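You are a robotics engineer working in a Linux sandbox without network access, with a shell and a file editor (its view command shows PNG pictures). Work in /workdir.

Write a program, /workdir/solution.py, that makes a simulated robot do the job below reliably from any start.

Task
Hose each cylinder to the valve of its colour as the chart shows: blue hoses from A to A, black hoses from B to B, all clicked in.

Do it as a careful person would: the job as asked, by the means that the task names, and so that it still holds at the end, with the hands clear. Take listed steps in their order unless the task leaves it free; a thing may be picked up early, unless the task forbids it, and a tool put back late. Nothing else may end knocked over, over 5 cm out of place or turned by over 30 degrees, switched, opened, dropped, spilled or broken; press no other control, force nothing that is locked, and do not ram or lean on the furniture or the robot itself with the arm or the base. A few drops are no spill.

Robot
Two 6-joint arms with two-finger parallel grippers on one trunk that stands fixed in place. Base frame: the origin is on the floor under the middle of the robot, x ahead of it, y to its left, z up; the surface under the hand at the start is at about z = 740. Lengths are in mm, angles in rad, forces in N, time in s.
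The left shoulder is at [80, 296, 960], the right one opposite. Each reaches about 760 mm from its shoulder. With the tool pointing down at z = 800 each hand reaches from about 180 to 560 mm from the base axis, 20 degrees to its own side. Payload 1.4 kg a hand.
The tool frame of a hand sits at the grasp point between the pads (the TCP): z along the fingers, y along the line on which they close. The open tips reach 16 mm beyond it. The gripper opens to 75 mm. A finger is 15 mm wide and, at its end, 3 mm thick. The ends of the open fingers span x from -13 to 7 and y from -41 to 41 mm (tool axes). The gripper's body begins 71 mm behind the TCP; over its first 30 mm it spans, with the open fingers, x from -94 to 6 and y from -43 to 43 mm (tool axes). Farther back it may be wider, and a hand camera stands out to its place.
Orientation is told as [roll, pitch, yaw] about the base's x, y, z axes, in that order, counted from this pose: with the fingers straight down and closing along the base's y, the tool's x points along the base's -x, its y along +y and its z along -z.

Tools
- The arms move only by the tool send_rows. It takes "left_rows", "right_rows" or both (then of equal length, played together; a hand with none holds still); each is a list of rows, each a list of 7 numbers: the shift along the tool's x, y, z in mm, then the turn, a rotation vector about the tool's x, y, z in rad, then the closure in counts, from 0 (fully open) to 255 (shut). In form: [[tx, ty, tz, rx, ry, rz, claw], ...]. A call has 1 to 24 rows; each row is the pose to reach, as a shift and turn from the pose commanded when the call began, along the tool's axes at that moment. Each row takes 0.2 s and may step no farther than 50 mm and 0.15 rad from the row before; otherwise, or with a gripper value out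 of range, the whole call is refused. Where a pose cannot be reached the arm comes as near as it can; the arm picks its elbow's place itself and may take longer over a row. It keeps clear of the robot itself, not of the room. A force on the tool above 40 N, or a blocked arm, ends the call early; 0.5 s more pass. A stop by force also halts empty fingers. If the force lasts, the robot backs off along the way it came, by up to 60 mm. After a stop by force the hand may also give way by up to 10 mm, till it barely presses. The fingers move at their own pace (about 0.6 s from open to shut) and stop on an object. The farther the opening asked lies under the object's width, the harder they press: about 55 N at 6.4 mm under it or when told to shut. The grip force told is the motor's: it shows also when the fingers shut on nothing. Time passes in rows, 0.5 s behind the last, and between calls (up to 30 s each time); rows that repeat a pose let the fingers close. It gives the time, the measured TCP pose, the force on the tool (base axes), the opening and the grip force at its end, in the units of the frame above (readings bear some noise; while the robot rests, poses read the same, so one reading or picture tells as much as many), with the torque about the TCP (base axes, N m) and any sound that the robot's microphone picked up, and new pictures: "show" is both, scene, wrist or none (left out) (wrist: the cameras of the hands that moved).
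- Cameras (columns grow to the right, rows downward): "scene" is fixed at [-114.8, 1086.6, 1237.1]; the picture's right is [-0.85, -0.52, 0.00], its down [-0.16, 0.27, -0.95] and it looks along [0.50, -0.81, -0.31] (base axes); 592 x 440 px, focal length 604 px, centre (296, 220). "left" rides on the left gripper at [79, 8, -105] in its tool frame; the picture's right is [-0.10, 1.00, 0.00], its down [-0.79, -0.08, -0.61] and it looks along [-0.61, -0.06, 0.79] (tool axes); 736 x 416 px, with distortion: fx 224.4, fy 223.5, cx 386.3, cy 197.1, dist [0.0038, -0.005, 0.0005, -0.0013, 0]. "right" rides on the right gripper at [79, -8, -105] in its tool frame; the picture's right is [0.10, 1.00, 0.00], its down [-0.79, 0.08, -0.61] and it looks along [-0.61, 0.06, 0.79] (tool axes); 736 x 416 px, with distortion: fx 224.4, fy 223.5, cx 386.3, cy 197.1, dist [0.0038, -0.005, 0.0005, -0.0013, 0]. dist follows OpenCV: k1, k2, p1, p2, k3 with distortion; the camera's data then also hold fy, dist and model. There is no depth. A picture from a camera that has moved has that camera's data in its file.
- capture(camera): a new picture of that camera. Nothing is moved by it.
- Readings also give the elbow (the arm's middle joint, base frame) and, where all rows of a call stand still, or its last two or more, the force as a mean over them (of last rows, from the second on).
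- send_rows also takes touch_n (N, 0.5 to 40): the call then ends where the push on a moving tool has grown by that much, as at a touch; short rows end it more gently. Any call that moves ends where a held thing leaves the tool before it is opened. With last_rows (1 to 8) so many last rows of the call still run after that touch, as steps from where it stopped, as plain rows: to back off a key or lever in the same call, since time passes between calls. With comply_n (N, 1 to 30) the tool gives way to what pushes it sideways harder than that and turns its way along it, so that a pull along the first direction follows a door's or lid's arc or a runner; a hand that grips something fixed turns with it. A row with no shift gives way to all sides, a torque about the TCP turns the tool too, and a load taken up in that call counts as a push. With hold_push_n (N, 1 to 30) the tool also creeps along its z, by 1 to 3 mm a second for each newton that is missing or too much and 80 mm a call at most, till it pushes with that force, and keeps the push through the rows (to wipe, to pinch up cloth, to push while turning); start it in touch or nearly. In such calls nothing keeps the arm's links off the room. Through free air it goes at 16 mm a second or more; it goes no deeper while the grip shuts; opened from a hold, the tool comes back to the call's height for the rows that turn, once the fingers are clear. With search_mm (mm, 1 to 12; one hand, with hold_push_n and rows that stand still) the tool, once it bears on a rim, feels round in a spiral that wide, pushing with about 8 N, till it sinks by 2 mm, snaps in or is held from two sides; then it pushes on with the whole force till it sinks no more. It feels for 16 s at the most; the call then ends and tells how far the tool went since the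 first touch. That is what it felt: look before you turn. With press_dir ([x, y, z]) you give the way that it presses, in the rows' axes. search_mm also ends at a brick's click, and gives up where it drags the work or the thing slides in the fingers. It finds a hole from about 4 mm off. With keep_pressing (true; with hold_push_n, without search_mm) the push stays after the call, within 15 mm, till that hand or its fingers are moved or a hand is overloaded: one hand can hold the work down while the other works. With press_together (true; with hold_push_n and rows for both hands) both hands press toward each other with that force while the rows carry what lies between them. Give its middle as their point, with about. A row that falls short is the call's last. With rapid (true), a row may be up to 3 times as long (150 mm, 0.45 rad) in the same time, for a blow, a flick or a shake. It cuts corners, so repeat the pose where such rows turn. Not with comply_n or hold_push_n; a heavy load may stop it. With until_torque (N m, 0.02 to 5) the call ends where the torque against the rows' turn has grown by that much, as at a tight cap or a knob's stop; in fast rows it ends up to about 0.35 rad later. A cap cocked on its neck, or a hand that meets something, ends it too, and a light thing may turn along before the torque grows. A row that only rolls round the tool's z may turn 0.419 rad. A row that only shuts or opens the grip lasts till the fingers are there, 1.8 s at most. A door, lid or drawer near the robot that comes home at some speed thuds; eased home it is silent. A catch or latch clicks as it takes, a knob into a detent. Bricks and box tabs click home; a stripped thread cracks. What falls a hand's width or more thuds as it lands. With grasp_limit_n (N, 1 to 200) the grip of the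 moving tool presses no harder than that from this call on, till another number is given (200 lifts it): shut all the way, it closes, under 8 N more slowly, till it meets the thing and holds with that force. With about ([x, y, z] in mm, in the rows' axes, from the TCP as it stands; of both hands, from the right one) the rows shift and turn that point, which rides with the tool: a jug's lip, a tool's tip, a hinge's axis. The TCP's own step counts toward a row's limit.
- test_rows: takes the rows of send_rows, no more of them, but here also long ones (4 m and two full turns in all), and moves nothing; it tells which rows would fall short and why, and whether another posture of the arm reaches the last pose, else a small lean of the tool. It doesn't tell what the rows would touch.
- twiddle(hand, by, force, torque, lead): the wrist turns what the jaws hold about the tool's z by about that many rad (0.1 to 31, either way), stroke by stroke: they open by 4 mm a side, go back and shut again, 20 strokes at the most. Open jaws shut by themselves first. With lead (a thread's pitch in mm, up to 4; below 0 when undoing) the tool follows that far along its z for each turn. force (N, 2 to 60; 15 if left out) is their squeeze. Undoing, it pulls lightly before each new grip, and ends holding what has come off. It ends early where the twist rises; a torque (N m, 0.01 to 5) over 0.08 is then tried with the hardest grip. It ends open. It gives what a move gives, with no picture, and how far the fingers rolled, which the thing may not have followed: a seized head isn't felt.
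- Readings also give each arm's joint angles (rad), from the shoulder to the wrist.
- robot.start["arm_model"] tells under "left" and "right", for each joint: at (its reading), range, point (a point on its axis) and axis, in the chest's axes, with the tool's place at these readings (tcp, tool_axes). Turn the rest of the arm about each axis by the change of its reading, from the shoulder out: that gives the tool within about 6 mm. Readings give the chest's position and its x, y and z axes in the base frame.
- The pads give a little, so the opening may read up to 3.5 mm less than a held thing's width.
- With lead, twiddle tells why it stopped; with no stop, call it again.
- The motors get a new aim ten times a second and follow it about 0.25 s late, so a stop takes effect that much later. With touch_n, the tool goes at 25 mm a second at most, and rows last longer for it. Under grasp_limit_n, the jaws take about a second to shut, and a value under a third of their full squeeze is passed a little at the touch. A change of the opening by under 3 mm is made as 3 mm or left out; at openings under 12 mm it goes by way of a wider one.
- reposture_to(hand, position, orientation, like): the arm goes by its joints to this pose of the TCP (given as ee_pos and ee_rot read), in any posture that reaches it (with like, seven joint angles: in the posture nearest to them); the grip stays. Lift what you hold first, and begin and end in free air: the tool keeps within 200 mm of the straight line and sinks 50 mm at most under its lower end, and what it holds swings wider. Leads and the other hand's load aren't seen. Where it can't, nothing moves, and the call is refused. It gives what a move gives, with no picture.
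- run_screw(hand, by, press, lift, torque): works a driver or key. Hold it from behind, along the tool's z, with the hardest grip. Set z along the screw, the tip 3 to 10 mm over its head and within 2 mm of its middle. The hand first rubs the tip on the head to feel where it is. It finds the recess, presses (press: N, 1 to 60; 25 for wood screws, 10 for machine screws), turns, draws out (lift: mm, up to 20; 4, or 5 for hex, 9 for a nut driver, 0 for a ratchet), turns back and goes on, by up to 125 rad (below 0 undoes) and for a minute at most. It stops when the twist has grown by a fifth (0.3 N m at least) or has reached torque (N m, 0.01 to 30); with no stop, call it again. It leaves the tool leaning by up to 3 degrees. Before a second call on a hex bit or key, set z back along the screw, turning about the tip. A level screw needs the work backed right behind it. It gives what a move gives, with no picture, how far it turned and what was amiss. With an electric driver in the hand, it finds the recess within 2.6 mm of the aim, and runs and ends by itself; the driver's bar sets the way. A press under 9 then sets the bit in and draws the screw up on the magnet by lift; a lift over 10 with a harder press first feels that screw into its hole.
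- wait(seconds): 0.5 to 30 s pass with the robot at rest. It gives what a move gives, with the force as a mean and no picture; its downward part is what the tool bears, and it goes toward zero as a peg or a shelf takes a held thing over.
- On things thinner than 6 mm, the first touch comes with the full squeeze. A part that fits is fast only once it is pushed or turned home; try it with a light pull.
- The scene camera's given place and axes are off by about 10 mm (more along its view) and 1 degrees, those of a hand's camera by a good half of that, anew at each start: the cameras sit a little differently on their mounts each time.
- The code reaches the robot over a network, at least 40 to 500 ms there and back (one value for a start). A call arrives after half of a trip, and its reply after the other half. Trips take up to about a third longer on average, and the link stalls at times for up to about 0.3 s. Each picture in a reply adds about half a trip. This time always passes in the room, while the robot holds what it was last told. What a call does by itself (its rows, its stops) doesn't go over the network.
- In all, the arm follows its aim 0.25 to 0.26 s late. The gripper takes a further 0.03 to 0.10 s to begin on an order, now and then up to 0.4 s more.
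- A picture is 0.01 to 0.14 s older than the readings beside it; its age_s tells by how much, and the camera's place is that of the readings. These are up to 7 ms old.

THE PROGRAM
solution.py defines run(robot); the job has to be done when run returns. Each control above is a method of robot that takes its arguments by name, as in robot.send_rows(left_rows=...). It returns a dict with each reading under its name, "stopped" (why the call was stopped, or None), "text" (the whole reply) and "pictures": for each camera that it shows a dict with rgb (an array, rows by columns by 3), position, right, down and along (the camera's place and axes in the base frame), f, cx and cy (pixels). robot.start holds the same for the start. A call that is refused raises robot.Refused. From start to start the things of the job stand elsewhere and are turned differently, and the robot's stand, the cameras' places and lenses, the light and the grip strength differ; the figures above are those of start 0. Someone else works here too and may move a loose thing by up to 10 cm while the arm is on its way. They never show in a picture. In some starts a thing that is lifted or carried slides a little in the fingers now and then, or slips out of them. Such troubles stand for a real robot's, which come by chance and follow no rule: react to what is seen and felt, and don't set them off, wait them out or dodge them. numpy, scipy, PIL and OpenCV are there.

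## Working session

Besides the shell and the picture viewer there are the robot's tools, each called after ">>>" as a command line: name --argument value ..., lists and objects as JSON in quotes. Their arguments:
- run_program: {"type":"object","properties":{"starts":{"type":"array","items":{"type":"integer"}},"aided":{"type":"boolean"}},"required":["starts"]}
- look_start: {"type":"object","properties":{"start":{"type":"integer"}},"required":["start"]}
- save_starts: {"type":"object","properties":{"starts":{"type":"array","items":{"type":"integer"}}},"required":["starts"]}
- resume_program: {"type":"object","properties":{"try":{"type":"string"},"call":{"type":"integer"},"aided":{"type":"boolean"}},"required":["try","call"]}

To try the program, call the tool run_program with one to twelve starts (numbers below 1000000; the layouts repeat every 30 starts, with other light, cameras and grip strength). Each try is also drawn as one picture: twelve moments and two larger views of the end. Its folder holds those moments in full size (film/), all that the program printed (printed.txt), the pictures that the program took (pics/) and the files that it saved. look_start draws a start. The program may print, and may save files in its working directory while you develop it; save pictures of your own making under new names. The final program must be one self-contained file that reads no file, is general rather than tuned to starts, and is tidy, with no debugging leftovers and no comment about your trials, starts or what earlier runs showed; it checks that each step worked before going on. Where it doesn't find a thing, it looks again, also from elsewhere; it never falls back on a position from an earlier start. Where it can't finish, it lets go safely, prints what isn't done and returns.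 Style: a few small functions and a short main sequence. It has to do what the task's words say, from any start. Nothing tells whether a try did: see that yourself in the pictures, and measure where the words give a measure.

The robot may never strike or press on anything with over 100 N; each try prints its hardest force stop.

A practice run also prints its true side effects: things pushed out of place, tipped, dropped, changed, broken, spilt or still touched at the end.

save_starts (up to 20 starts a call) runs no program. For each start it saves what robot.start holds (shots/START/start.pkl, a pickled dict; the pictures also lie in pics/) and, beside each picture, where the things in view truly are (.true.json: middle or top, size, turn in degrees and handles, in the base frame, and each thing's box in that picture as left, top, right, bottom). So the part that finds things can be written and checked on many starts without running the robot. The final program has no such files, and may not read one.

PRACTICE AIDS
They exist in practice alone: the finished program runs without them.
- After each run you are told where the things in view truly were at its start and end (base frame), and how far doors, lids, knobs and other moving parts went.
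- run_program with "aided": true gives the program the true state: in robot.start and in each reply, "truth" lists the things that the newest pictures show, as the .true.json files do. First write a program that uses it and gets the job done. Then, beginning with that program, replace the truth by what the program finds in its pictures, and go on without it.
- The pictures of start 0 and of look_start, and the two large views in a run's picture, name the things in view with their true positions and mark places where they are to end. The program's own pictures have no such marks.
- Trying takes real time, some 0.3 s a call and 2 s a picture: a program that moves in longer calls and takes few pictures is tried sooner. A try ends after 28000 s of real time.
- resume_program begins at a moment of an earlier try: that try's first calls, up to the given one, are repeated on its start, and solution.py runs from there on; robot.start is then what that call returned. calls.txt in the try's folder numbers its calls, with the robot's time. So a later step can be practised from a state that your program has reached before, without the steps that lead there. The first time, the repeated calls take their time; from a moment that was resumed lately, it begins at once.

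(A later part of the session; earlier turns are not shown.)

>>> run_program --starts '[62,66,69,72,65,71,74,75,81,83,79,68]' --aided true

```text
start 62: the program ran to its end; ended at 525 s after 372 calls; force stops 0; side effects: air black hose2 a is still touched; air black hose2 b is still touched; picture: runs/043_start62/film.png
truly, at the start (base frame, mm): blue air hose middle [237.0, 303.0, 744.0]; blue hose plug middle [238.0, 199.0, 746.0], turned 18.0 degrees; blue hose plug middle [297.0, 218.0, 746.0], turned 18.0 degrees; blue air hose middle [401.0, 349.0, 744.0]; blue hose plug middle [366.0, 252.0, 746.0], turned -3.0 degrees; blue hose plug middle [428.0, 249.0, 746.0], turned -3.0 degrees; blue air hose middle [547.0, 326.0, 744.0]; blue hose plug middle [520.0, 227.0, 746.0], turned 2.0 degrees; blue hose plug middle [582.0, 229.0, 746.0], turned 2.0 degrees; black air hose middle [238.0, -300.0, 744.0]; black hose plug middle [237.0, -196.0, 746.0], turned -17.0 degrees; black hose plug middle [296.0, -214.0, 747.0], turned -17.0 degrees; black air hose middle [345.0, -395.0, 744.0]; black hose plug middle [293.0, -306.0, 746.0], turned 13.0 degrees; black hose plug middle [354.0, -292.0, 746.0], turned 13.0 degrees; black air hose middle [473.0, -432.0, 744.0]
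truly, at the end (base frame, mm): blue air hose middle [429.0, 23.0, 877.0]; blue hose plug middle [400.0, -45.0, 787.0], turned -179.0 degrees; blue hose plug middle [456.0, 94.0, 787.0], turned -180.0 degrees; blue air hose middle [401.0, 349.0, 744.0]; blue hose plug middle [366.0, 252.0, 746.0], turned -3.0 degrees; blue hose plug middle [428.0, 249.0, 746.0], turned -3.0 degrees; blue air hose middle [547.0, 326.0, 744.0]; blue hose plug middle [520.0, 227.0, 746.0], turned 2.0 degrees; blue hose plug middle [582.0, 229.0, 746.0], turned 2.0 degrees; black air hose middle [238.0, -300.0, 744.0]; black hose plug middle [237.0, -196.0, 746.0], turned -17.0 degrees; black hose plug middle [296.0, -214.0, 747.0], turned -17.0 degrees; black air hose middle [378.0, -53.0, 853.0]; black hose plug middle [344.0, -140.0, 788.0], turned 180.0 degrees; black hose plug middle [400.0, 42.0, 788.0], turned -177.0 degrees; black air hose middle [394.0, -50.0, 1082.0]
Mishap: a move was refused: row 9 steps farther than a row can; nothing moved
Mishap: a move was refused: row 9 steps farther than a row can; nothing moved
Mishap: a move was refused: row 9 steps farther than a row can; nothing moved
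ine 1281, in run
    try: _run(REC[0])
         ~~~~^^^^^^^^
  File "solution.py", line 1232, in run
    ok = connect(plate, hose, stances)
  File "solution.py", line 1221, in connect
    if robot_time() > TLIMIT: raise TimeoutError #dbg
                              ^^^^^^^^^^^^^^^^^^
TimeoutError

start 66: the program ran to its end; ended at 530 s after 336 calls; force stops 0; side effects: air blue hose0 a is still touched; air blue hose0 b is still touched; picture: runs/043_start66/film.png
truly, at the start (base frame, mm): blue air hose middle [325.0, 363.0, 744.0]; blue hose plug middle [288.0, 266.0, 746.0], turned -3.0 degrees; blue hose plug middle [350.0, 263.0, 746.0], turned -3.0 degrees; blue air hose middle [434.0, 409.0, 744.0]; blue hose plug middle [393.0, 315.0, 746.0], turned -6.0 degrees; blue hose plug middle [455.0, 308.0, 746.0], turned -6.0 degrees; blue air hose middle [497.0, 352.0, 744.0]; blue hose plug middle [479.0, 245.0, 746.0], turned 20.0 degrees; blue hose plug middle [537.0, 267.0, 746.0], turned 20.0 degrees; black air hose middle [313.0, -319.0, 744.0]; black hose plug middle [302.0, -217.0, 746.0], turned -12.0 degrees; black hose plug middle [363.0, -229.0, 746.0], turned -12.0 degrees; black air hose middle [418.0, -335.0, 744.0]; black hose plug middle [401.0, -233.0, 746.0], turned -8.0 degrees; black hose plug middle [462.0, -242.0, 746.0], turned -8.0 degrees; black air hose middle [612.0, -356.0, 744.0]
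truly, at the end (base frame, mm): blue air hose middle [456.0, 74.0, 1094.0]; blue hose plug middle [393.0, 160.0, 1013.0], turned -177.0 degrees; blue hose plug middle [503.0, -8.0, 1014.0], turned -160.0 degrees; blue air hose middle [434.0, 409.0, 744.0]; blue hose plug middle [393.0, 315.0, 746.0], turned -6.0 degrees; blue hose plug middle [455.0, 308.0, 746.0], turned -6.0 degrees; blue air hose middle [497.0, 352.0, 744.0]; blue hose plug middle [479.0, 245.0, 746.0], turned 20.0 degrees; blue hose plug middle [537.0, 267.0, 746.0], turned 20.0 degrees; black air hose middle [426.0, 4.0, 874.0]; black hose plug middle [394.0, -89.0, 788.0], turned 178.0 degrees; black hose plug middle [450.0, 92.0, 787.0], turned 153.0 degrees; black air hose middle [418.0, -335.0, 744.0]; black hose plug middle [401.0, -233.0, 746.0], turned -8.0 degrees; black hose plug middle [462.0, -242.0, 746.0], turned -8.0 degrees; black hose plug middle [563.0, -265.0, 746.0], turned 11.0 degrees
Mishap: a move was refused: row 9 steps farther than a row can; nothing moved
Mishap: a move was refused: row 9 steps farther than a row can; nothing moved
Mishap: a move was refused: row 9 steps farther than a row can; nothing moved
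Mishap: a move was refused: row 9 steps farther than a row can; nothing moved
ine 1281, in run
    try: _run(REC[0])
         ~~~~^^^^^^^^
  File "solution.py", line 1232, in run
    ok = connect(plate, hose, stances)
  File "solution.py", line 1221, in connect
    if robot_time() > TLIMIT: raise TimeoutError #dbg
                              ^^^^^^^^^^^^^^^^^^
TimeoutError

start 69: the program ran to its end; ended at 531 s after 386 calls; force stops 0; side effects: air blue hose0 a is still touched; air blue hose0 b is still touched; picture: runs/043_start69/film.png
truly, at the start (base frame, mm): blue air hose middle [323.0, 293.0, 744.0]; blue hose plug middle [280.0, 200.0, 746.0], turned -7.0 degrees; blue hose plug middle [342.0, 192.0, 746.0], turned -7.0 degrees; blue air hose middle [495.0, 290.0, 744.0]; blue hose plug middle [467.0, 191.0, 746.0], turned 1.0 degrees; blue hose plug middle [529.0, 192.0, 746.0], turned 1.0 degrees; blue air hose middle [619.0, 297.0, 744.0]; blue hose plug middle [609.0, 195.0, 746.0], turned 12.0 degrees; blue hose plug middle [670.0, 207.0, 746.0], turned 12.0 degrees; black air hose middle [390.0, -435.0, 744.0]; black hose plug middle [363.0, -335.0, 746.0], turned -3.0 degrees; black hose plug middle [425.0, -338.0, 746.0], turned -3.0 degrees; black air hose middle [469.0, -355.0, 744.0]; black hose plug middle [439.0, -256.0, 746.0], turned 0.0 degrees; black hose plug middle [501.0, -257.0, 746.0], turned 0.0 degrees; black air hose middle [632.0, -377.0, 744.0]
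truly, at the end (base frame, mm): blue air hose middle [505.0, 28.0, 1095.0]; blue hose plug middle [442.0, 112.0, 1012.0], turned -175.0 degrees; blue hose plug middle [552.0, -56.0, 1016.0], turned -161.0 degrees; blue air hose middle [495.0, 290.0, 744.0]; blue hose plug middle [467.0, 191.0, 746.0], turned 1.0 degrees; blue hose plug middle [529.0, 192.0, 746.0], turned 1.0 degrees; blue air hose middle [619.0, 297.0, 744.0]; blue hose plug middle [609.0, 195.0, 746.0], turned 12.0 degrees; blue hose plug middle [670.0, 207.0, 746.0], turned 12.0 degrees; black air hose middle [390.0, -435.0, 744.0]; black air hose middle [468.0, -44.0, 875.0]; black hose plug middle [500.0, 43.0, 787.0], turned -150.0 degrees; black hose plug middle [444.0, -140.0, 787.0], turned 179.0 degrees; black air hose middle [632.0, -377.0, 744.0]; black hose plug middle [673.0, -282.0, 746.0], turned -6.0 degrees; hose chart middle [815.0, -91.0, 873.0], turned -86.0 degrees
Mishap: a move was refused: row 9 steps farther than a row can; nothing moved
Mishap: a move was refused: row 9 steps farther than a row can; nothing moved
Mishap: a move was refused: row 9 steps farther than a row can; nothing moved
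Mishap: a move was refused: row 9 steps farther than a row can; nothing moved
Mishap: a move was refused: row 9 steps farther than a row can; nothing moved
Mishap: a move was refused: row 9 steps farther than a row can; nothing moved
ine 1281, in run
    try: _run(REC[0])
         ~~~~^^^^^^^^
  File "solution.py", line 1232, in run
    ok = connect(plate, hose, stances)
  File "solution.py", line 1221, in connect
    if robot_time() > TLIMIT: raise TimeoutError #dbg
                              ^^^^^^^^^^^^^^^^^^
TimeoutError

start 72: the program ran to its end; ended at 545 s after 391 calls; force stops 0; side effects: air blue hose0 a is still touched; air blue hose0 b is still touched; picture: runs/043_start72/film.png
truly, at the start (base frame, mm): blue air hose middle [444.0, 543.0, 746.0]; blue hose plug middle [376.0, 469.0, 747.0], turned -26.0 degrees; blue hose plug middle [418.0, 446.0, 747.0], turned -31.0 degrees; blue air hose middle [448.0, 510.0, 749.0]; blue hose plug middle [475.0, 421.0, 748.0], turned -177.0 degrees; blue hose plug middle [499.0, 428.0, 747.0], turned -135.0 degrees; blue air hose middle [602.0, 499.0, 744.0]; blue hose plug middle [612.0, 396.0, 746.0], turned 23.0 degrees; blue hose plug middle [669.0, 421.0, 746.0], turned 23.0 degrees; black air hose middle [294.0, -139.0, 744.0]; black hose plug middle [290.0, -36.0, 746.0], turned -15.0 degrees; black hose plug middle [350.0, -52.0, 746.0], turned -15.0 degrees; black air hose middle [513.0, -234.0, 744.0]; black hose plug middle [453.0, -151.0, 746.0], turned 19.0 degrees; black hose plug middle [506.0, -133.0, 746.0], turned 22.0 degrees; black air hose middle [563.0, -235.0, 747.0]
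truly, at the end (base frame, mm): blue air hose middle [520.0, 163.0, 1091.0]; blue hose plug middle [523.0, 239.0, 985.0], turned -160.0 degrees; blue hose plug middle [495.0, 92.0, 1017.0], turned -160.0 degrees; blue air hose middle [398.0, 335.0, 747.0]; blue hose plug middle [462.0, 400.0, 747.0], turned -58.0 degrees; blue hose plug middle [451.0, 419.0, 748.0], turned -21.0 degrees; blue air hose middle [602.0, 499.0, 744.0]; blue hose plug middle [612.0, 396.0, 746.0], turned 23.0 degrees; blue hose plug middle [669.0, 421.0, 746.0], turned 23.0 degrees; black air hose middle [294.0, -139.0, 744.0]; black hose plug middle [290.0, -36.0, 746.0], turned -15.0 degrees; black hose plug middle [350.0, -52.0, 746.0], turned -15.0 degrees; black air hose middle [513.0, -234.0, 744.0]; black hose plug middle [453.0, -151.0, 746.0], turned 19.0 degrees; black hose plug middle [506.0, -133.0, 746.0], turned 22.0 degrees; black air hose middle [563.0, -235.0, 747.0]
Mishap: a move was refused: row 8 steps farther than a row can; nothing moved
Mishap: a move was refused: row 8 steps farther than a row can; nothing moved
Mishap: a move was refused: row 8 steps farther than a row can; nothing moved
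Mishap: a move was refused: row 8 steps farther than a row can; nothing moved
Mishap: a move was refused: row 8 steps farther than a row can; nothing moved
Mishap: a move was refused: row 8 steps farther than a row can; nothing moved
ine 1281, in run
    try: _run(REC[0])
         ~~~~^^^^^^^^
  File "solution.py", line 1232, in run
    ok = connect(plate, hose, stances)
  File "solution.py", line 1221, in connect
    if robot_time() > TLIMIT: raise TimeoutError #dbg
                              ^^^^^^^^^^^^^^^^^^
TimeoutError

start 65: the program ran to its end; ended at 535 s after 256 calls; force stops 0; side effects: air black hose2 a is still touched; picture: runs/043_start65/film.png
truly, at the start (base frame, mm): blue air hose middle [432.0, 421.0, 744.0]; blue hose plug middle [353.0, 361.0, 746.0], turned -33.0 degrees; blue hose plug middle [396.0, 322.0, 747.0], turned -36.0 degrees; blue air hose middle [461.0, 412.0, 749.0]; blue hose plug middle [466.0, 313.0, 747.0], turned 21.0 degrees; blue hose plug middle [512.0, 323.0, 747.0], turned 13.0 degrees; blue air hose middle [575.0, 440.0, 744.0]; blue hose plug middle [573.0, 337.0, 746.0], turned 16.0 degrees; blue hose plug middle [632.0, 354.0, 746.0], turned 16.0 degrees; black air hose middle [366.0, -295.0, 744.0]; black hose plug middle [367.0, -192.0, 746.0], turned -19.0 degrees; black hose plug middle [434.0, -214.0, 746.0], turned -22.0 degrees; black air hose middle [431.0, -258.0, 746.0]; black hose plug middle [407.0, -158.0, 747.0], turned -6.0 degrees; black hose plug middle [469.0, -160.0, 747.0], turned -5.0 degrees; black air hose middle [676.0, -244.0, 744.0]
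truly, at the end (base frame, mm): blue air hose middle [432.0, 421.0, 744.0]; blue hose plug middle [353.0, 361.0, 746.0], turned -33.0 degrees; blue hose plug middle [396.0, 322.0, 747.0], turned -36.0 degrees; blue air hose middle [461.0, 412.0, 749.0]; blue hose plug middle [466.0, 313.0, 747.0], turned 21.0 degrees; blue hose plug middle [512.0, 323.0, 747.0], turned 13.0 degrees; blue air hose middle [575.0, 440.0, 744.0]; blue hose plug middle [573.0, 337.0, 746.0], turned 16.0 degrees; blue hose plug middle [632.0, 354.0, 746.0], turned 16.0 degrees; black air hose middle [337.0, -394.0, 753.0]; black hose plug middle [272.0, -309.0, 750.0], turned 73.0 degrees; black hose plug middle [396.0, -326.0, 748.0], turned -7.0 degrees; black air hose middle [391.0, -421.0, 749.0]; black hose plug middle [380.0, -328.0, 746.0], turned 171.0 degrees; black air hose middle [372.0, -225.0, 840.0]; black hose plug middle [331.0, -126.0, 917.0], turned 5.0 degrees
Mishap: the free plug was not seen standing
Mishap: the free plug was not seen standing
Mishap: the fingers missed the lying plug
ine 1281, in run
    try: _run(REC[0])
         ~~~~^^^^^^^^
  File "solution.py", line 1232, in run
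    ok = connect(plate, hose, stances)
  File "solution.py", line 1221, in connect
    if robot_time() > TLIMIT: raise TimeoutError #dbg
                              ^^^^^^^^^^^^^^^^^^
TimeoutError

start 71: the program ran to its end; ended at 526 s after 272 calls; force stops 0; side effects: air black hose2 is still touched; picture: runs/043_start71/film.png
truly, at the start (base frame, mm): blue air hose middle [327.0, 316.0, 745.0]; blue hose plug middle [247.0, 258.0, 746.0], turned -37.0 degrees; blue hose plug middle [280.0, 226.0, 746.0], turned -44.0 degrees; blue air hose middle [372.0, 308.0, 745.0]; blue hose plug middle [354.0, 209.0, 747.0], turned 8.0 degrees; blue hose plug middle [413.0, 211.0, 746.0], turned 8.0 degrees; blue air hose middle [562.0, 287.0, 744.0]; blue hose plug middle [502.0, 202.0, 746.0], turned -17.0 degrees; blue hose plug middle [562.0, 184.0, 746.0], turned -18.0 degrees; black air hose middle [237.0, -344.0, 744.0]; black hose plug middle [203.0, -245.0, 746.0], turned 2.0 degrees; black hose plug middle [265.0, -246.0, 746.0], turned 2.0 degrees; black air hose middle [290.0, -329.0, 750.0]; black hose plug middle [372.0, -277.0, 748.0], turned 134.0 degrees; black hose plug middle [378.0, -299.0, 747.0], turned 97.0 degrees; black air hose middle [507.0, -396.0, 744.0]
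truly, at the end (base frame, mm): blue air hose middle [327.0, 316.0, 745.0]; blue hose plug middle [247.0, 258.0, 746.0], turned -37.0 degrees; blue air hose middle [372.0, 308.0, 745.0]; blue air hose middle [562.0, 287.0, 744.0]; blue hose plug middle [562.0, 184.0, 746.0], turned -18.0 degrees; black air hose middle [239.0, -307.0, 755.0]; black hose plug middle [270.0, -184.0, 747.0], turned -32.0 degrees; black hose plug middle [362.0, -338.0, 748.0], turned -86.0 degrees; black air hose middle [307.0, -502.0, 748.0]; black hose plug middle [355.0, -418.0, 748.0], turned 164.0 degrees; black hose plug middle [369.0, -435.0, 747.0], turned 122.0 degrees; black air hose middle [190.0, -395.0, 816.0]; black hose plug middle [227.0, -357.0, 751.0], turned -47.0 degrees; black hose plug middle [168.0, -326.0, 751.0], turned 7.0 degrees
Mishap: the fingers missed the lying plug
Mishap: the fingers missed the lying plug
Mishap: the free plug was not seen standing
Mishap: the free plug was not seen standing
Mishap: the free plug was not seen standing
Mishap: the free plug was not seen standing
ine 1281, in run
    try: _run(REC[0])
         ~~~~^^^^^^^^
  File "solution.py", line 1232, in run
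    ok = connect(plate, hose, stances)
  File "solution.py", line 1221, in connect
    if robot_time() > TLIMIT: raise TimeoutError #dbg
                              ^^^^^^^^^^^^^^^^^^
TimeoutError

start 74: the program ran to its end; ended at 572 s after 355 calls; force stops 0; side effects: none; picture: runs/043_start74/film.png
truly, at the start (base frame, mm): blue air hose middle [239.0, 360.0, 746.0]; blue hose plug middle [206.0, 273.0, 748.0], turned 148.0 degrees; blue hose plug middle [231.0, 264.0, 747.0], turned -174.0 degrees; blue air hose middle [332.0, 320.0, 744.0]; blue hose plug middle [348.0, 218.0, 746.0], turned 27.0 degrees; blue hose plug middle [404.0, 246.0, 746.0], turned 26.0 degrees; blue air hose middle [472.0, 365.0, 744.0]; blue hose plug middle [448.0, 264.0, 746.0], turned 4.0 degrees; blue hose plug middle [510.0, 269.0, 746.0], turned 4.0 degrees; black air hose middle [256.0, -409.0, 746.0]; black hose plug middle [233.0, -310.0, 747.0], turned -4.0 degrees; black hose plug middle [290.0, -312.0, 747.0], turned -3.0 degrees; black air hose middle [280.0, -331.0, 744.0]; black hose plug middle [282.0, -227.0, 746.0], turned -19.0 degrees; black hose plug middle [341.0, -248.0, 746.0], turned -19.0 degrees; black air hose middle [483.0, -336.0, 744.0]
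truly, at the end (base frame, mm): blue air hose middle [239.0, 360.0, 746.0]; blue hose plug middle [206.0, 273.0, 748.0], turned 148.0 degrees; blue hose plug middle [231.0, 264.0, 747.0], turned -174.0 degrees; blue air hose middle [332.0, 320.0, 744.0]; blue hose plug middle [348.0, 218.0, 746.0], turned 27.0 degrees; blue hose plug middle [404.0, 246.0, 746.0], turned 26.0 degrees; blue air hose middle [472.0, 365.0, 744.0]; blue hose plug middle [448.0, 264.0, 746.0], turned 4.0 degrees; blue hose plug middle [510.0, 269.0, 746.0], turned 4.0 degrees; black air hose middle [256.0, -409.0, 746.0]; black hose plug middle [233.0, -310.0, 747.0], turned -4.0 degrees; black hose plug middle [290.0, -312.0, 747.0], turned -3.0 degrees; black air hose middle [280.0, -331.0, 744.0]; black hose plug middle [282.0, -227.0, 746.0], turned -19.0 degrees; black hose plug middle [341.0, -248.0, 746.0], turned -19.0 degrees; black air hose middle [483.0, -336.0, 744.0]
Mishap: no black hose was found within reach
Mishap: no black hose was found within reach
Mishap: no black hose was found within reach
Mishap: no black hose was found within reach
Mishap: no black hose was found within reach
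Mishap: no black hose was found within reach
Mishap: no black hose was found within reach
Mishap: no black hose was found within reach
Mishap: no black hose was found within reach
ine 1281, in run
    try: _run(REC[0])
         ~~~~^^^^^^^^
  File "solution.py", line 1232, in run
    ok = connect(plate, hose, stances)
  File "solution.py", line 1221, in connect
    if robot_time() > TLIMIT: raise TimeoutError #dbg
                              ^^^^^^^^^^^^^^^^^^
TimeoutError

start 75: the program ran to its end; ended at 528 s after 300 calls; force stops 0; side effects: air black hose1 a is still touched; air black hose1 b is still touched; picture: runs/043_start75/film.png
truly, at the start (base frame, mm): blue air hose middle [390.0, 271.0, 744.0]; blue hose plug middle [335.0, 184.0, 746.0], turned -15.0 degrees; blue hose plug middle [394.0, 168.0, 746.0], turned -15.0 degrees; blue air hose middle [544.0, 329.0, 744.0]; blue hose plug middle [476.0, 252.0, 746.0], turned -24.0 degrees; blue hose plug middle [532.0, 226.0, 746.0], turned -24.0 degrees; blue air hose middle [727.0, 305.0, 744.0]; blue hose plug middle [647.0, 240.0, 746.0], turned -33.0 degrees; blue hose plug middle [699.0, 206.0, 746.0], turned -33.0 degrees; black air hose middle [347.0, -340.0, 744.0]; black hose plug middle [323.0, -239.0, 746.0], turned -4.0 degrees; black hose plug middle [385.0, -244.0, 746.0], turned -4.0 degrees; black air hose middle [548.0, -356.0, 744.0]; black hose plug middle [478.0, -280.0, 746.0], turned 25.0 degrees; black hose plug middle [534.0, -254.0, 746.0], turned 25.0 degrees; black air hose middle [674.0, -324.0, 744.0]
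truly, at the end (base frame, mm): blue air hose middle [500.0, 23.0, 873.0]; blue hose plug middle [444.0, 94.0, 788.0], turned -178.0 degrees; blue hose plug middle [556.0, -44.0, 788.0], turned -178.0 degrees; blue air hose middle [544.0, 329.0, 744.0]; blue hose plug middle [476.0, 252.0, 746.0], turned -24.0 degrees; blue hose plug middle [532.0, 226.0, 746.0], turned -24.0 degrees; blue air hose middle [727.0, 305.0, 744.0]; blue hose plug middle [647.0, 240.0, 746.0], turned -33.0 degrees; blue hose plug middle [699.0, 206.0, 746.0], turned -33.0 degrees; black air hose middle [472.0, -46.0, 874.0]; black hose plug middle [444.0, -140.0, 787.0], turned 179.0 degrees; black hose plug middle [500.0, 42.0, 788.0], turned 170.0 degrees; black air hose middle [520.0, -50.0, 1091.0]; black hose plug middle [499.0, -155.0, 1016.0], turned 154.0 degrees; black hose plug middle [547.0, 54.0, 1003.0], turned -161.0 degrees; black air hose middle [674.0, -324.0, 744.0]
Mishap: a move was refused: row 8 steps farther than a row can; nothing moved
ine 1281, in run
    try: _run(REC[0])
         ~~~~^^^^^^^^
  File "solution.py", line 1232, in run
    ok = connect(plate, hose, stances)
  File "solution.py", line 1221, in connect
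    if robot_time() > TLIMIT: raise TimeoutError #dbg
                              ^^^^^^^^^^^^^^^^^^
TimeoutError

start 81: the program ran to its end; ended at 544 s after 245 calls; force stops 0; side effects: air black hose1 a is still touched; air black hose1 b is still touched; air black hose1 is still touched; picture: runs/043_start81/film.png
truly, at the start (base frame, mm): blue air hose middle [312.0, 444.0, 744.0]; blue hose plug middle [313.0, 341.0, 746.0], turned 18.0 degrees; blue hose plug middle [372.0, 360.0, 746.0], turned 18.0 degrees; blue air hose middle [500.0, 468.0, 744.0]; blue hose plug middle [472.0, 369.0, 746.0], turned 1.0 degrees; blue hose plug middle [534.0, 371.0, 746.0], turned 1.0 degrees; blue air hose middle [667.0, 488.0, 744.0]; blue hose plug middle [626.0, 393.0, 746.0], turned -6.0 degrees; blue hose plug middle [688.0, 387.0, 746.0], turned -6.0 degrees; black air hose middle [318.0, -185.0, 744.0]; black hose plug middle [346.0, -85.0, 746.0], turned -33.0 degrees; black hose plug middle [398.0, -119.0, 746.0], turned -33.0 degrees; black air hose middle [523.0, -275.0, 745.0]; black hose plug middle [470.0, -192.0, 746.0], turned 16.0 degrees; black hose plug middle [496.0, -182.0, 747.0], turned 35.0 degrees; black air hose middle [559.0, -281.0, 747.0]
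truly, at the end (base frame, mm): blue air hose middle [312.0, 444.0, 744.0]; blue hose plug middle [313.0, 341.0, 746.0], turned 18.0 degrees; blue air hose middle [500.0, 468.0, 744.0]; blue hose plug middle [534.0, 371.0, 746.0], turned 1.0 degrees; blue air hose middle [667.0, 488.0, 744.0]; blue hose plug middle [626.0, 393.0, 746.0], turned -6.0 degrees; blue hose plug middle [688.0, 387.0, 746.0], turned -6.0 degrees; black air hose middle [342.0, -196.0, 751.0]; black hose plug middle [385.0, -143.0, 749.0], turned -55.0 degrees; black hose plug middle [416.0, -111.0, 747.0], turned -27.0 degrees; black air hose middle [345.0, -21.0, 868.0]; black hose plug middle [387.0, -19.0, 793.0], turned 180.0 degrees; black hose plug middle [331.0, 9.0, 758.0], turned -163.0 degrees; hose chart middle [760.0, 113.0, 873.0], turned -89.0 degrees
Mishap: the fingers missed the free plug
Mishap: the free plug was not seen standing
Mishap: the fingers missed the lying plug
Mishap: the fingers missed the lying plug
ine 1281, in run
    try: _run(REC[0])
         ~~~~^^^^^^^^
  File "solution.py", line 1232, in run
    ok = connect(plate, hose, stances)
  File "solution.py", line 1221, in connect
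    if robot_time() > TLIMIT: raise TimeoutError #dbg
                              ^^^^^^^^^^^^^^^^^^
TimeoutError

start 83: the program ran to its end; ended at 540 s after 333 calls; force stops 0; side effects: air black hose1 a is still touched; air black hose1 b is still touched; air black hose1 is still touched; picture: runs/043_start83/film.png
truly, at the start (base frame, mm): blue air hose middle [365.0, 203.0, 744.0]; blue hose plug middle [331.0, 106.0, 746.0], turned -2.0 degrees; blue hose plug middle [393.0, 104.0, 746.0], turned -2.0 degrees; blue air hose middle [449.0, 257.0, 744.0]; blue hose plug middle [463.0, 155.0, 746.0], turned 25.0 degrees; blue hose plug middle [519.0, 181.0, 746.0], turned 25.0 degrees; blue air hose middle [686.0, 190.0, 744.0]; blue hose plug middle [632.0, 108.0, 746.0], turned -24.0 degrees; blue hose plug middle [689.0, 83.0, 746.0], turned -24.0 degrees; black air hose middle [391.0, -450.0, 744.0]; black hose plug middle [360.0, -352.0, 746.0], turned 0.0 degrees; black hose plug middle [422.0, -352.0, 746.0], turned 0.0 degrees; black air hose middle [504.0, -419.0, 744.0]; black hose plug middle [479.0, -318.0, 746.0], turned -4.0 degrees; black hose plug middle [541.0, -322.0, 746.0], turned -4.0 degrees; black air hose middle [729.0, -327.0, 744.0]
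truly, at the end (base frame, mm): blue air hose middle [500.0, -28.0, 873.0]; blue hose plug middle [445.0, 44.0, 788.0], turned -178.0 degrees; blue hose plug middle [555.0, -95.0, 788.0], turned -179.0 degrees; blue air hose middle [449.0, 257.0, 744.0]; blue hose plug middle [463.0, 155.0, 746.0], turned 25.0 degrees; blue hose plug middle [519.0, 181.0, 746.0], turned 25.0 degrees; blue air hose middle [686.0, 190.0, 744.0]; blue hose plug middle [632.0, 108.0, 746.0], turned -24.0 degrees; blue hose plug middle [689.0, 83.0, 746.0], turned -24.0 degrees; black air hose middle [474.0, -97.0, 874.0]; black hose plug middle [444.0, -190.0, 787.0], turned 177.0 degrees; black hose plug middle [500.0, -8.0, 788.0], turned 165.0 degrees; black air hose middle [508.0, -94.0, 1091.0]; black hose plug middle [548.0, 6.0, 1008.0], turned -124.0 degrees; black hose plug middle [495.0, -204.0, 1014.0], turned 155.0 degrees; black air hose middle [729.0, -327.0, 744.0]
Mishap: a move was refused: row 8 steps farther than a row can; nothing moved
Mishap: a move was refused: row 8 steps farther than a row can; nothing moved
ine 1281, in run
    try: _run(REC[0])
         ~~~~^^^^^^^^
  File "solution.py", line 1232, in run
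    ok = connect(plate, hose, stances)
  File "solution.py", line 1221, in connect
    if robot_time() > TLIMIT: raise TimeoutError #dbg
                              ^^^^^^^^^^^^^^^^^^
TimeoutError

start 79: the program ran to its end; ended at 526 s after 397 calls; force stops 0; side effects: air black hose1 a is still touched; air black hose1 b is still touched; picture: runs/043_start79/film.png
truly, at the start (base frame, mm): blue air hose middle [308.0, 213.0, 744.0]; blue hose plug middle [279.0, 114.0, 746.0], turned 1.0 degrees; blue hose plug middle [341.0, 116.0, 746.0], turned 1.0 degrees; blue air hose middle [438.0, 333.0, 744.0]; blue hose plug middle [465.0, 233.0, 746.0], turned 33.0 degrees; blue hose plug middle [517.0, 267.0, 746.0], turned 33.0 degrees; blue air hose middle [593.0, 303.0, 744.0]; blue hose plug middle [563.0, 204.0, 746.0], turned 1.0 degrees; blue hose plug middle [625.0, 205.0, 746.0], turned 1.0 degrees; black air hose middle [345.0, -397.0, 744.0]; black hose plug middle [360.0, -295.0, 746.0], turned -26.0 degrees; black hose plug middle [416.0, -322.0, 746.0], turned -26.0 degrees; black air hose middle [509.0, -354.0, 744.0]; black hose plug middle [457.0, -265.0, 746.0], turned 13.0 degrees; black hose plug middle [518.0, -251.0, 746.0], turned 13.0 degrees; black air hose middle [709.0, -385.0, 744.0]
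truly, at the end (base frame, mm): blue air hose middle [500.0, 23.0, 873.0]; blue hose plug middle [445.0, 94.0, 788.0], turned -178.0 degrees; blue hose plug middle [555.0, -44.0, 788.0], turned -178.0 degrees; blue air hose middle [438.0, 333.0, 744.0]; blue hose plug middle [465.0, 233.0, 746.0], turned 33.0 degrees; blue hose plug middle [517.0, 267.0, 746.0], turned 33.0 degrees; blue air hose middle [593.0, 303.0, 744.0]; blue hose plug middle [563.0, 204.0, 746.0], turned 1.0 degrees; blue hose plug middle [625.0, 205.0, 746.0], turned 1.0 degrees; black air hose middle [476.0, -47.0, 874.0]; black hose plug middle [444.0, -139.0, 787.0], turned 177.0 degrees; black hose plug middle [500.0, 42.0, 788.0], turned 148.0 degrees; black air hose middle [520.0, -48.0, 1090.0]; black hose plug middle [498.0, -154.0, 1014.0], turned 153.0 degrees; black hose plug middle [547.0, 58.0, 1005.0], turned 179.0 degrees; black air hose middle [709.0, -385.0, 744.0]
Mishap: a move was refused: row 8 steps farther than a row can; nothing moved
Mishap: a move was refused: row 8 steps farther than a row can; nothing moved
Mishap: a move was refused: row 8 steps farther than a row can; nothing moved
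ine 1281, in run
    try: _run(REC[0])
         ~~~~^^^^^^^^
  File "solution.py", line 1232, in run
    ok = connect(plate, hose, stances)
  File "solution.py", line 1221, in connect
    if robot_time() > TLIMIT: raise TimeoutError #dbg
                              ^^^^^^^^^^^^^^^^^^
TimeoutError

start 68: the program ran to its end; ended at 485 s after 295 calls; force stops 0; side effects: none; picture: runs/043_start68/film.png
truly, at the start (base frame, mm): blue air hose middle [349.0, 483.0, 744.0]; blue hose plug middle [334.0, 381.0, 746.0], turned 9.0 degrees; blue hose plug middle [395.0, 391.0, 746.0], turned 9.0 degrees; blue air hose middle [365.0, 388.0, 747.0]; blue hose plug middle [336.0, 289.0, 746.0], turned 6.0 degrees; blue hose plug middle [398.0, 295.0, 746.0], turned 5.0 degrees; blue air hose middle [623.0, 399.0, 744.0]; blue hose plug middle [561.0, 317.0, 746.0], turned -19.0 degrees; blue hose plug middle [620.0, 296.0, 746.0], turned -19.0 degrees; black air hose middle [244.0, -183.0, 744.0]; black hose plug middle [230.0, -81.0, 746.0], turned -9.0 degrees; black hose plug middle [291.0, -91.0, 746.0], turned -9.0 degrees; black air hose middle [405.0, -313.0, 744.0]; black hose plug middle [361.0, -219.0, 746.0], turned 7.0 degrees; black hose plug middle [423.0, -211.0, 746.0], turned 7.0 degrees; black air hose middle [497.0, -273.0, 744.0]
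truly, at the end (base frame, mm): blue air hose middle [349.0, 483.0, 744.0]; blue hose plug middle [334.0, 381.0, 746.0], turned 9.0 degrees; blue hose plug middle [393.0, 391.0, 746.0], turned 7.0 degrees; blue air hose middle [424.0, 128.0, 871.0]; blue hose plug middle [400.0, 56.0, 788.0], turned -142.0 degrees; blue hose plug middle [456.0, 194.0, 788.0], turned -167.0 degrees; blue air hose middle [623.0, 399.0, 744.0]; black air hose middle [244.0, -183.0, 744.0]; black hose plug middle [230.0, -81.0, 746.0], turned -9.0 degrees; black hose plug middle [291.0, -91.0, 746.0], turned -9.0 degrees; black air hose middle [438.0, 113.0, 870.0]; black hose plug middle [428.0, 60.0, 772.0], turned 172.0 degrees; black hose plug middle [400.0, 142.0, 789.0], turned -156.0 degrees; black air hose middle [396.0, 49.0, 871.0]; black hose plug middle [456.0, -39.0, 788.0], turned 179.0 degrees; black hose plug middle [344.0, 142.0, 787.0], turned -129.0 degrees
```

```bash
cd /workdir/runs; cat > ../dev/n.sh <<'E'
#!/bin/bash
# n.sh RUN_startS [from to] : compact notes
grep -v '  plug \[\|   T \|colours\|plan \|STEP\|heard' /workdir/runs/$1/notes.txt | awk -v a=${2:-0} -v b=${3:-99999} '{n=substr($1,2)+0} n>=a && n<=b' | sed -E 's/ +/ /g; s/\[ /[/g; s/\.\]/]/g; s/\. / /g' | awk '/ drag /{n=split($0,p,"]"); s=p[1] "]" p[2] "]"; if(n>5) s=s " .." (n-5) ".."; for(i=(n>5?n-2:3);i<n;i++) s=s p[i] "]"; print s p[n]; next} / pulse /{sub(/\[[^]]*\] (True|False)/, $NF); print; next} {print}' | cut -c1-${W:-170}
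E
chmod +x ../dev/n.sh; ../dev/n.sh 043_start68 | head -70; ../dev/n.sh 043_start66 150 250 | head -24
```

```text
[38 72s] plate [390.874 69.014 778.064 -0.016] 0.85 17 [-0.0, 0.4]
[52 97s] pick right [340 -205 747] clutter 13 0 miss [-1.2 -0.2 -3.1] 13.7 [-0.2 -0.3 1.4]
[65 131s] standing [(0.91, [220.0, -6.0, 741.0]), (0.71, [204.0, -23.0, 741.0]), (0.7, [221.0, 16.0, 741.0])]
[71 142s] take left [214.3 0.2 741.4] axis [0.155 0.19 -0.969] miss [-0.24 1.07 -0.18 -0 -0 0 ] 12.3
[98 170s] drag left 57 8 [10.9 -3.3 -0.1] ..7.. 4.5:[-2.2 0.1 -0.1] 5.0:[-2.3 0.1 -0.3] upright 5.3
[112 184s] drag right 53 4 [9.2 0.4 -0.9] ..2.. 4.0:[1.8 0.3 -2 ] 4.0:[1.7 0.4 -1.9] upright 4.8
[113 186s] pulse left 1.4 [-0.5 0.1 -4 ] [-0.2 -0.3 -10.5] True
[117 194s] pulse right 1.4 [3.3 1 -4.5] [3.2 1.4 -9.7] True
[122 203s] DONE (5, 3) True
[139 232s] pick left [390 270 747] clutter 9 0 miss [1.7 0.5 -0.2] 13.3 [-0.4 -0.6 1.5]
[152 266s] standing [(0.97, [249.0, 9.0, 741.0]), (0.73, [249.0, 46.0, 741.0])]
[158 276s] take right [249.6 20.4 740.3] axis [-0.282 -0.189 -0.941] miss [-1.1 -0.17 0.04 -0 -0 -0 ] 13.5
[177 300s] drag right 57 3 [12.5 -0.3 0.3] ..3.. 3.0:[0.2 -0.6 -2 ] 3.0:[-0.1 -0.4 -1.9] upright 6.1
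[193 315s] drag left 53 5 [10.2 -4.2 -0.2] ..3.. 3.5:[-0.1 0.1 -0.3] 4.0:[-0.2 0.1 -0.4] upright 4.3
[194 318s] pulse right 1.4 [1.7 -0.4 -6.6] [1.6 -0.6 -11.9] True
[198 325s] pulse left 1.4 [1.6 -0.6 -4.2] [1.3 -1.7 -10 ] True
[203 334s] DONE (8, 6) True
[215 360s] pick right [483 -161 747] clutter 10 15 miss [0.9 -0.3 -2.4] 13.7 [0.6 -0.1 -0.2]
[229 398s] standing [(0.89, [217.0, 2.0, 741.0]), (0.73, [221.0, 19.0, 741.0]), (0.68, [202.0, -27.0, 741.0])]
[234 407s] take left [212.6 -5.8 742 ] axis [0.137 0.185 -0.973] miss [-0.57 0.77 0.41 -0 -0.01 0 ] 12.0
[265 440s] drag left 57 4 [11 -1.3 0.2] ..9.. 5.0:[-2.9 -0.2 -0.5] 5.5:[-2.9 -0.2 -0.5] upright 5.4
[283 458s] drag right 53 3 [10.6 2.4 -0.5] ..4.. 4.0:[2.9 0.4 -2.3] 4.0:[2.7 0.4 -2.7] upright 5.7
[284 460s] pulse left 1.4 [-0.7 -0.1 -4.1] [-0.1 -1.4 -9.4] True
[288 468s] pulse right 1.4 [4.7 1.9 -6.6] [5.1 2.1 -11.8] True
[293 476s] DONE (1, 11) True
cpu 28
[156 293s] standing [(0.98, [282.0, 3.0, 741.0]), (0.75, [282.0, 26.0, 741.0])]
[162 304s] take right [282.5 3.9 742.9] axis [0.176 -0.186 -0.967] miss [-0.91 -0.32 0.99 0 -0.01 -0 ] 13.2
[181 331s] drag right 57 3 [8.9 1.6 2.2] ..3.. 3.5:[-5 0.2 0.5] 3.5:[-5.1 0.1 0.3] upright 8.8
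[197 350s] drag left 53 4 [9.8 -0.3 -0.6] ..3.. 3.5:[1.4 -0.5 -0.8] 4.0:[1.4 -0.5 -0.8] upright 3.7
[197 350s] MISHAP a move was refused: row 9 steps farther than a row can; nothing moved
[218 381s] drag right 57 3 [8.6 -0 2 ] ..3.. 3.5:[-4.3 0.2 1.3] 3.5:[-4.2 0 0.7] upright 8.5
[236 400s] drag left 53 4 [9.4 -0.4 -0.4] ..4.. 3.5:[-1.6 0.3 -0.6] 4.0:[-1.6 0.2 -0.5] upright 1.2
```

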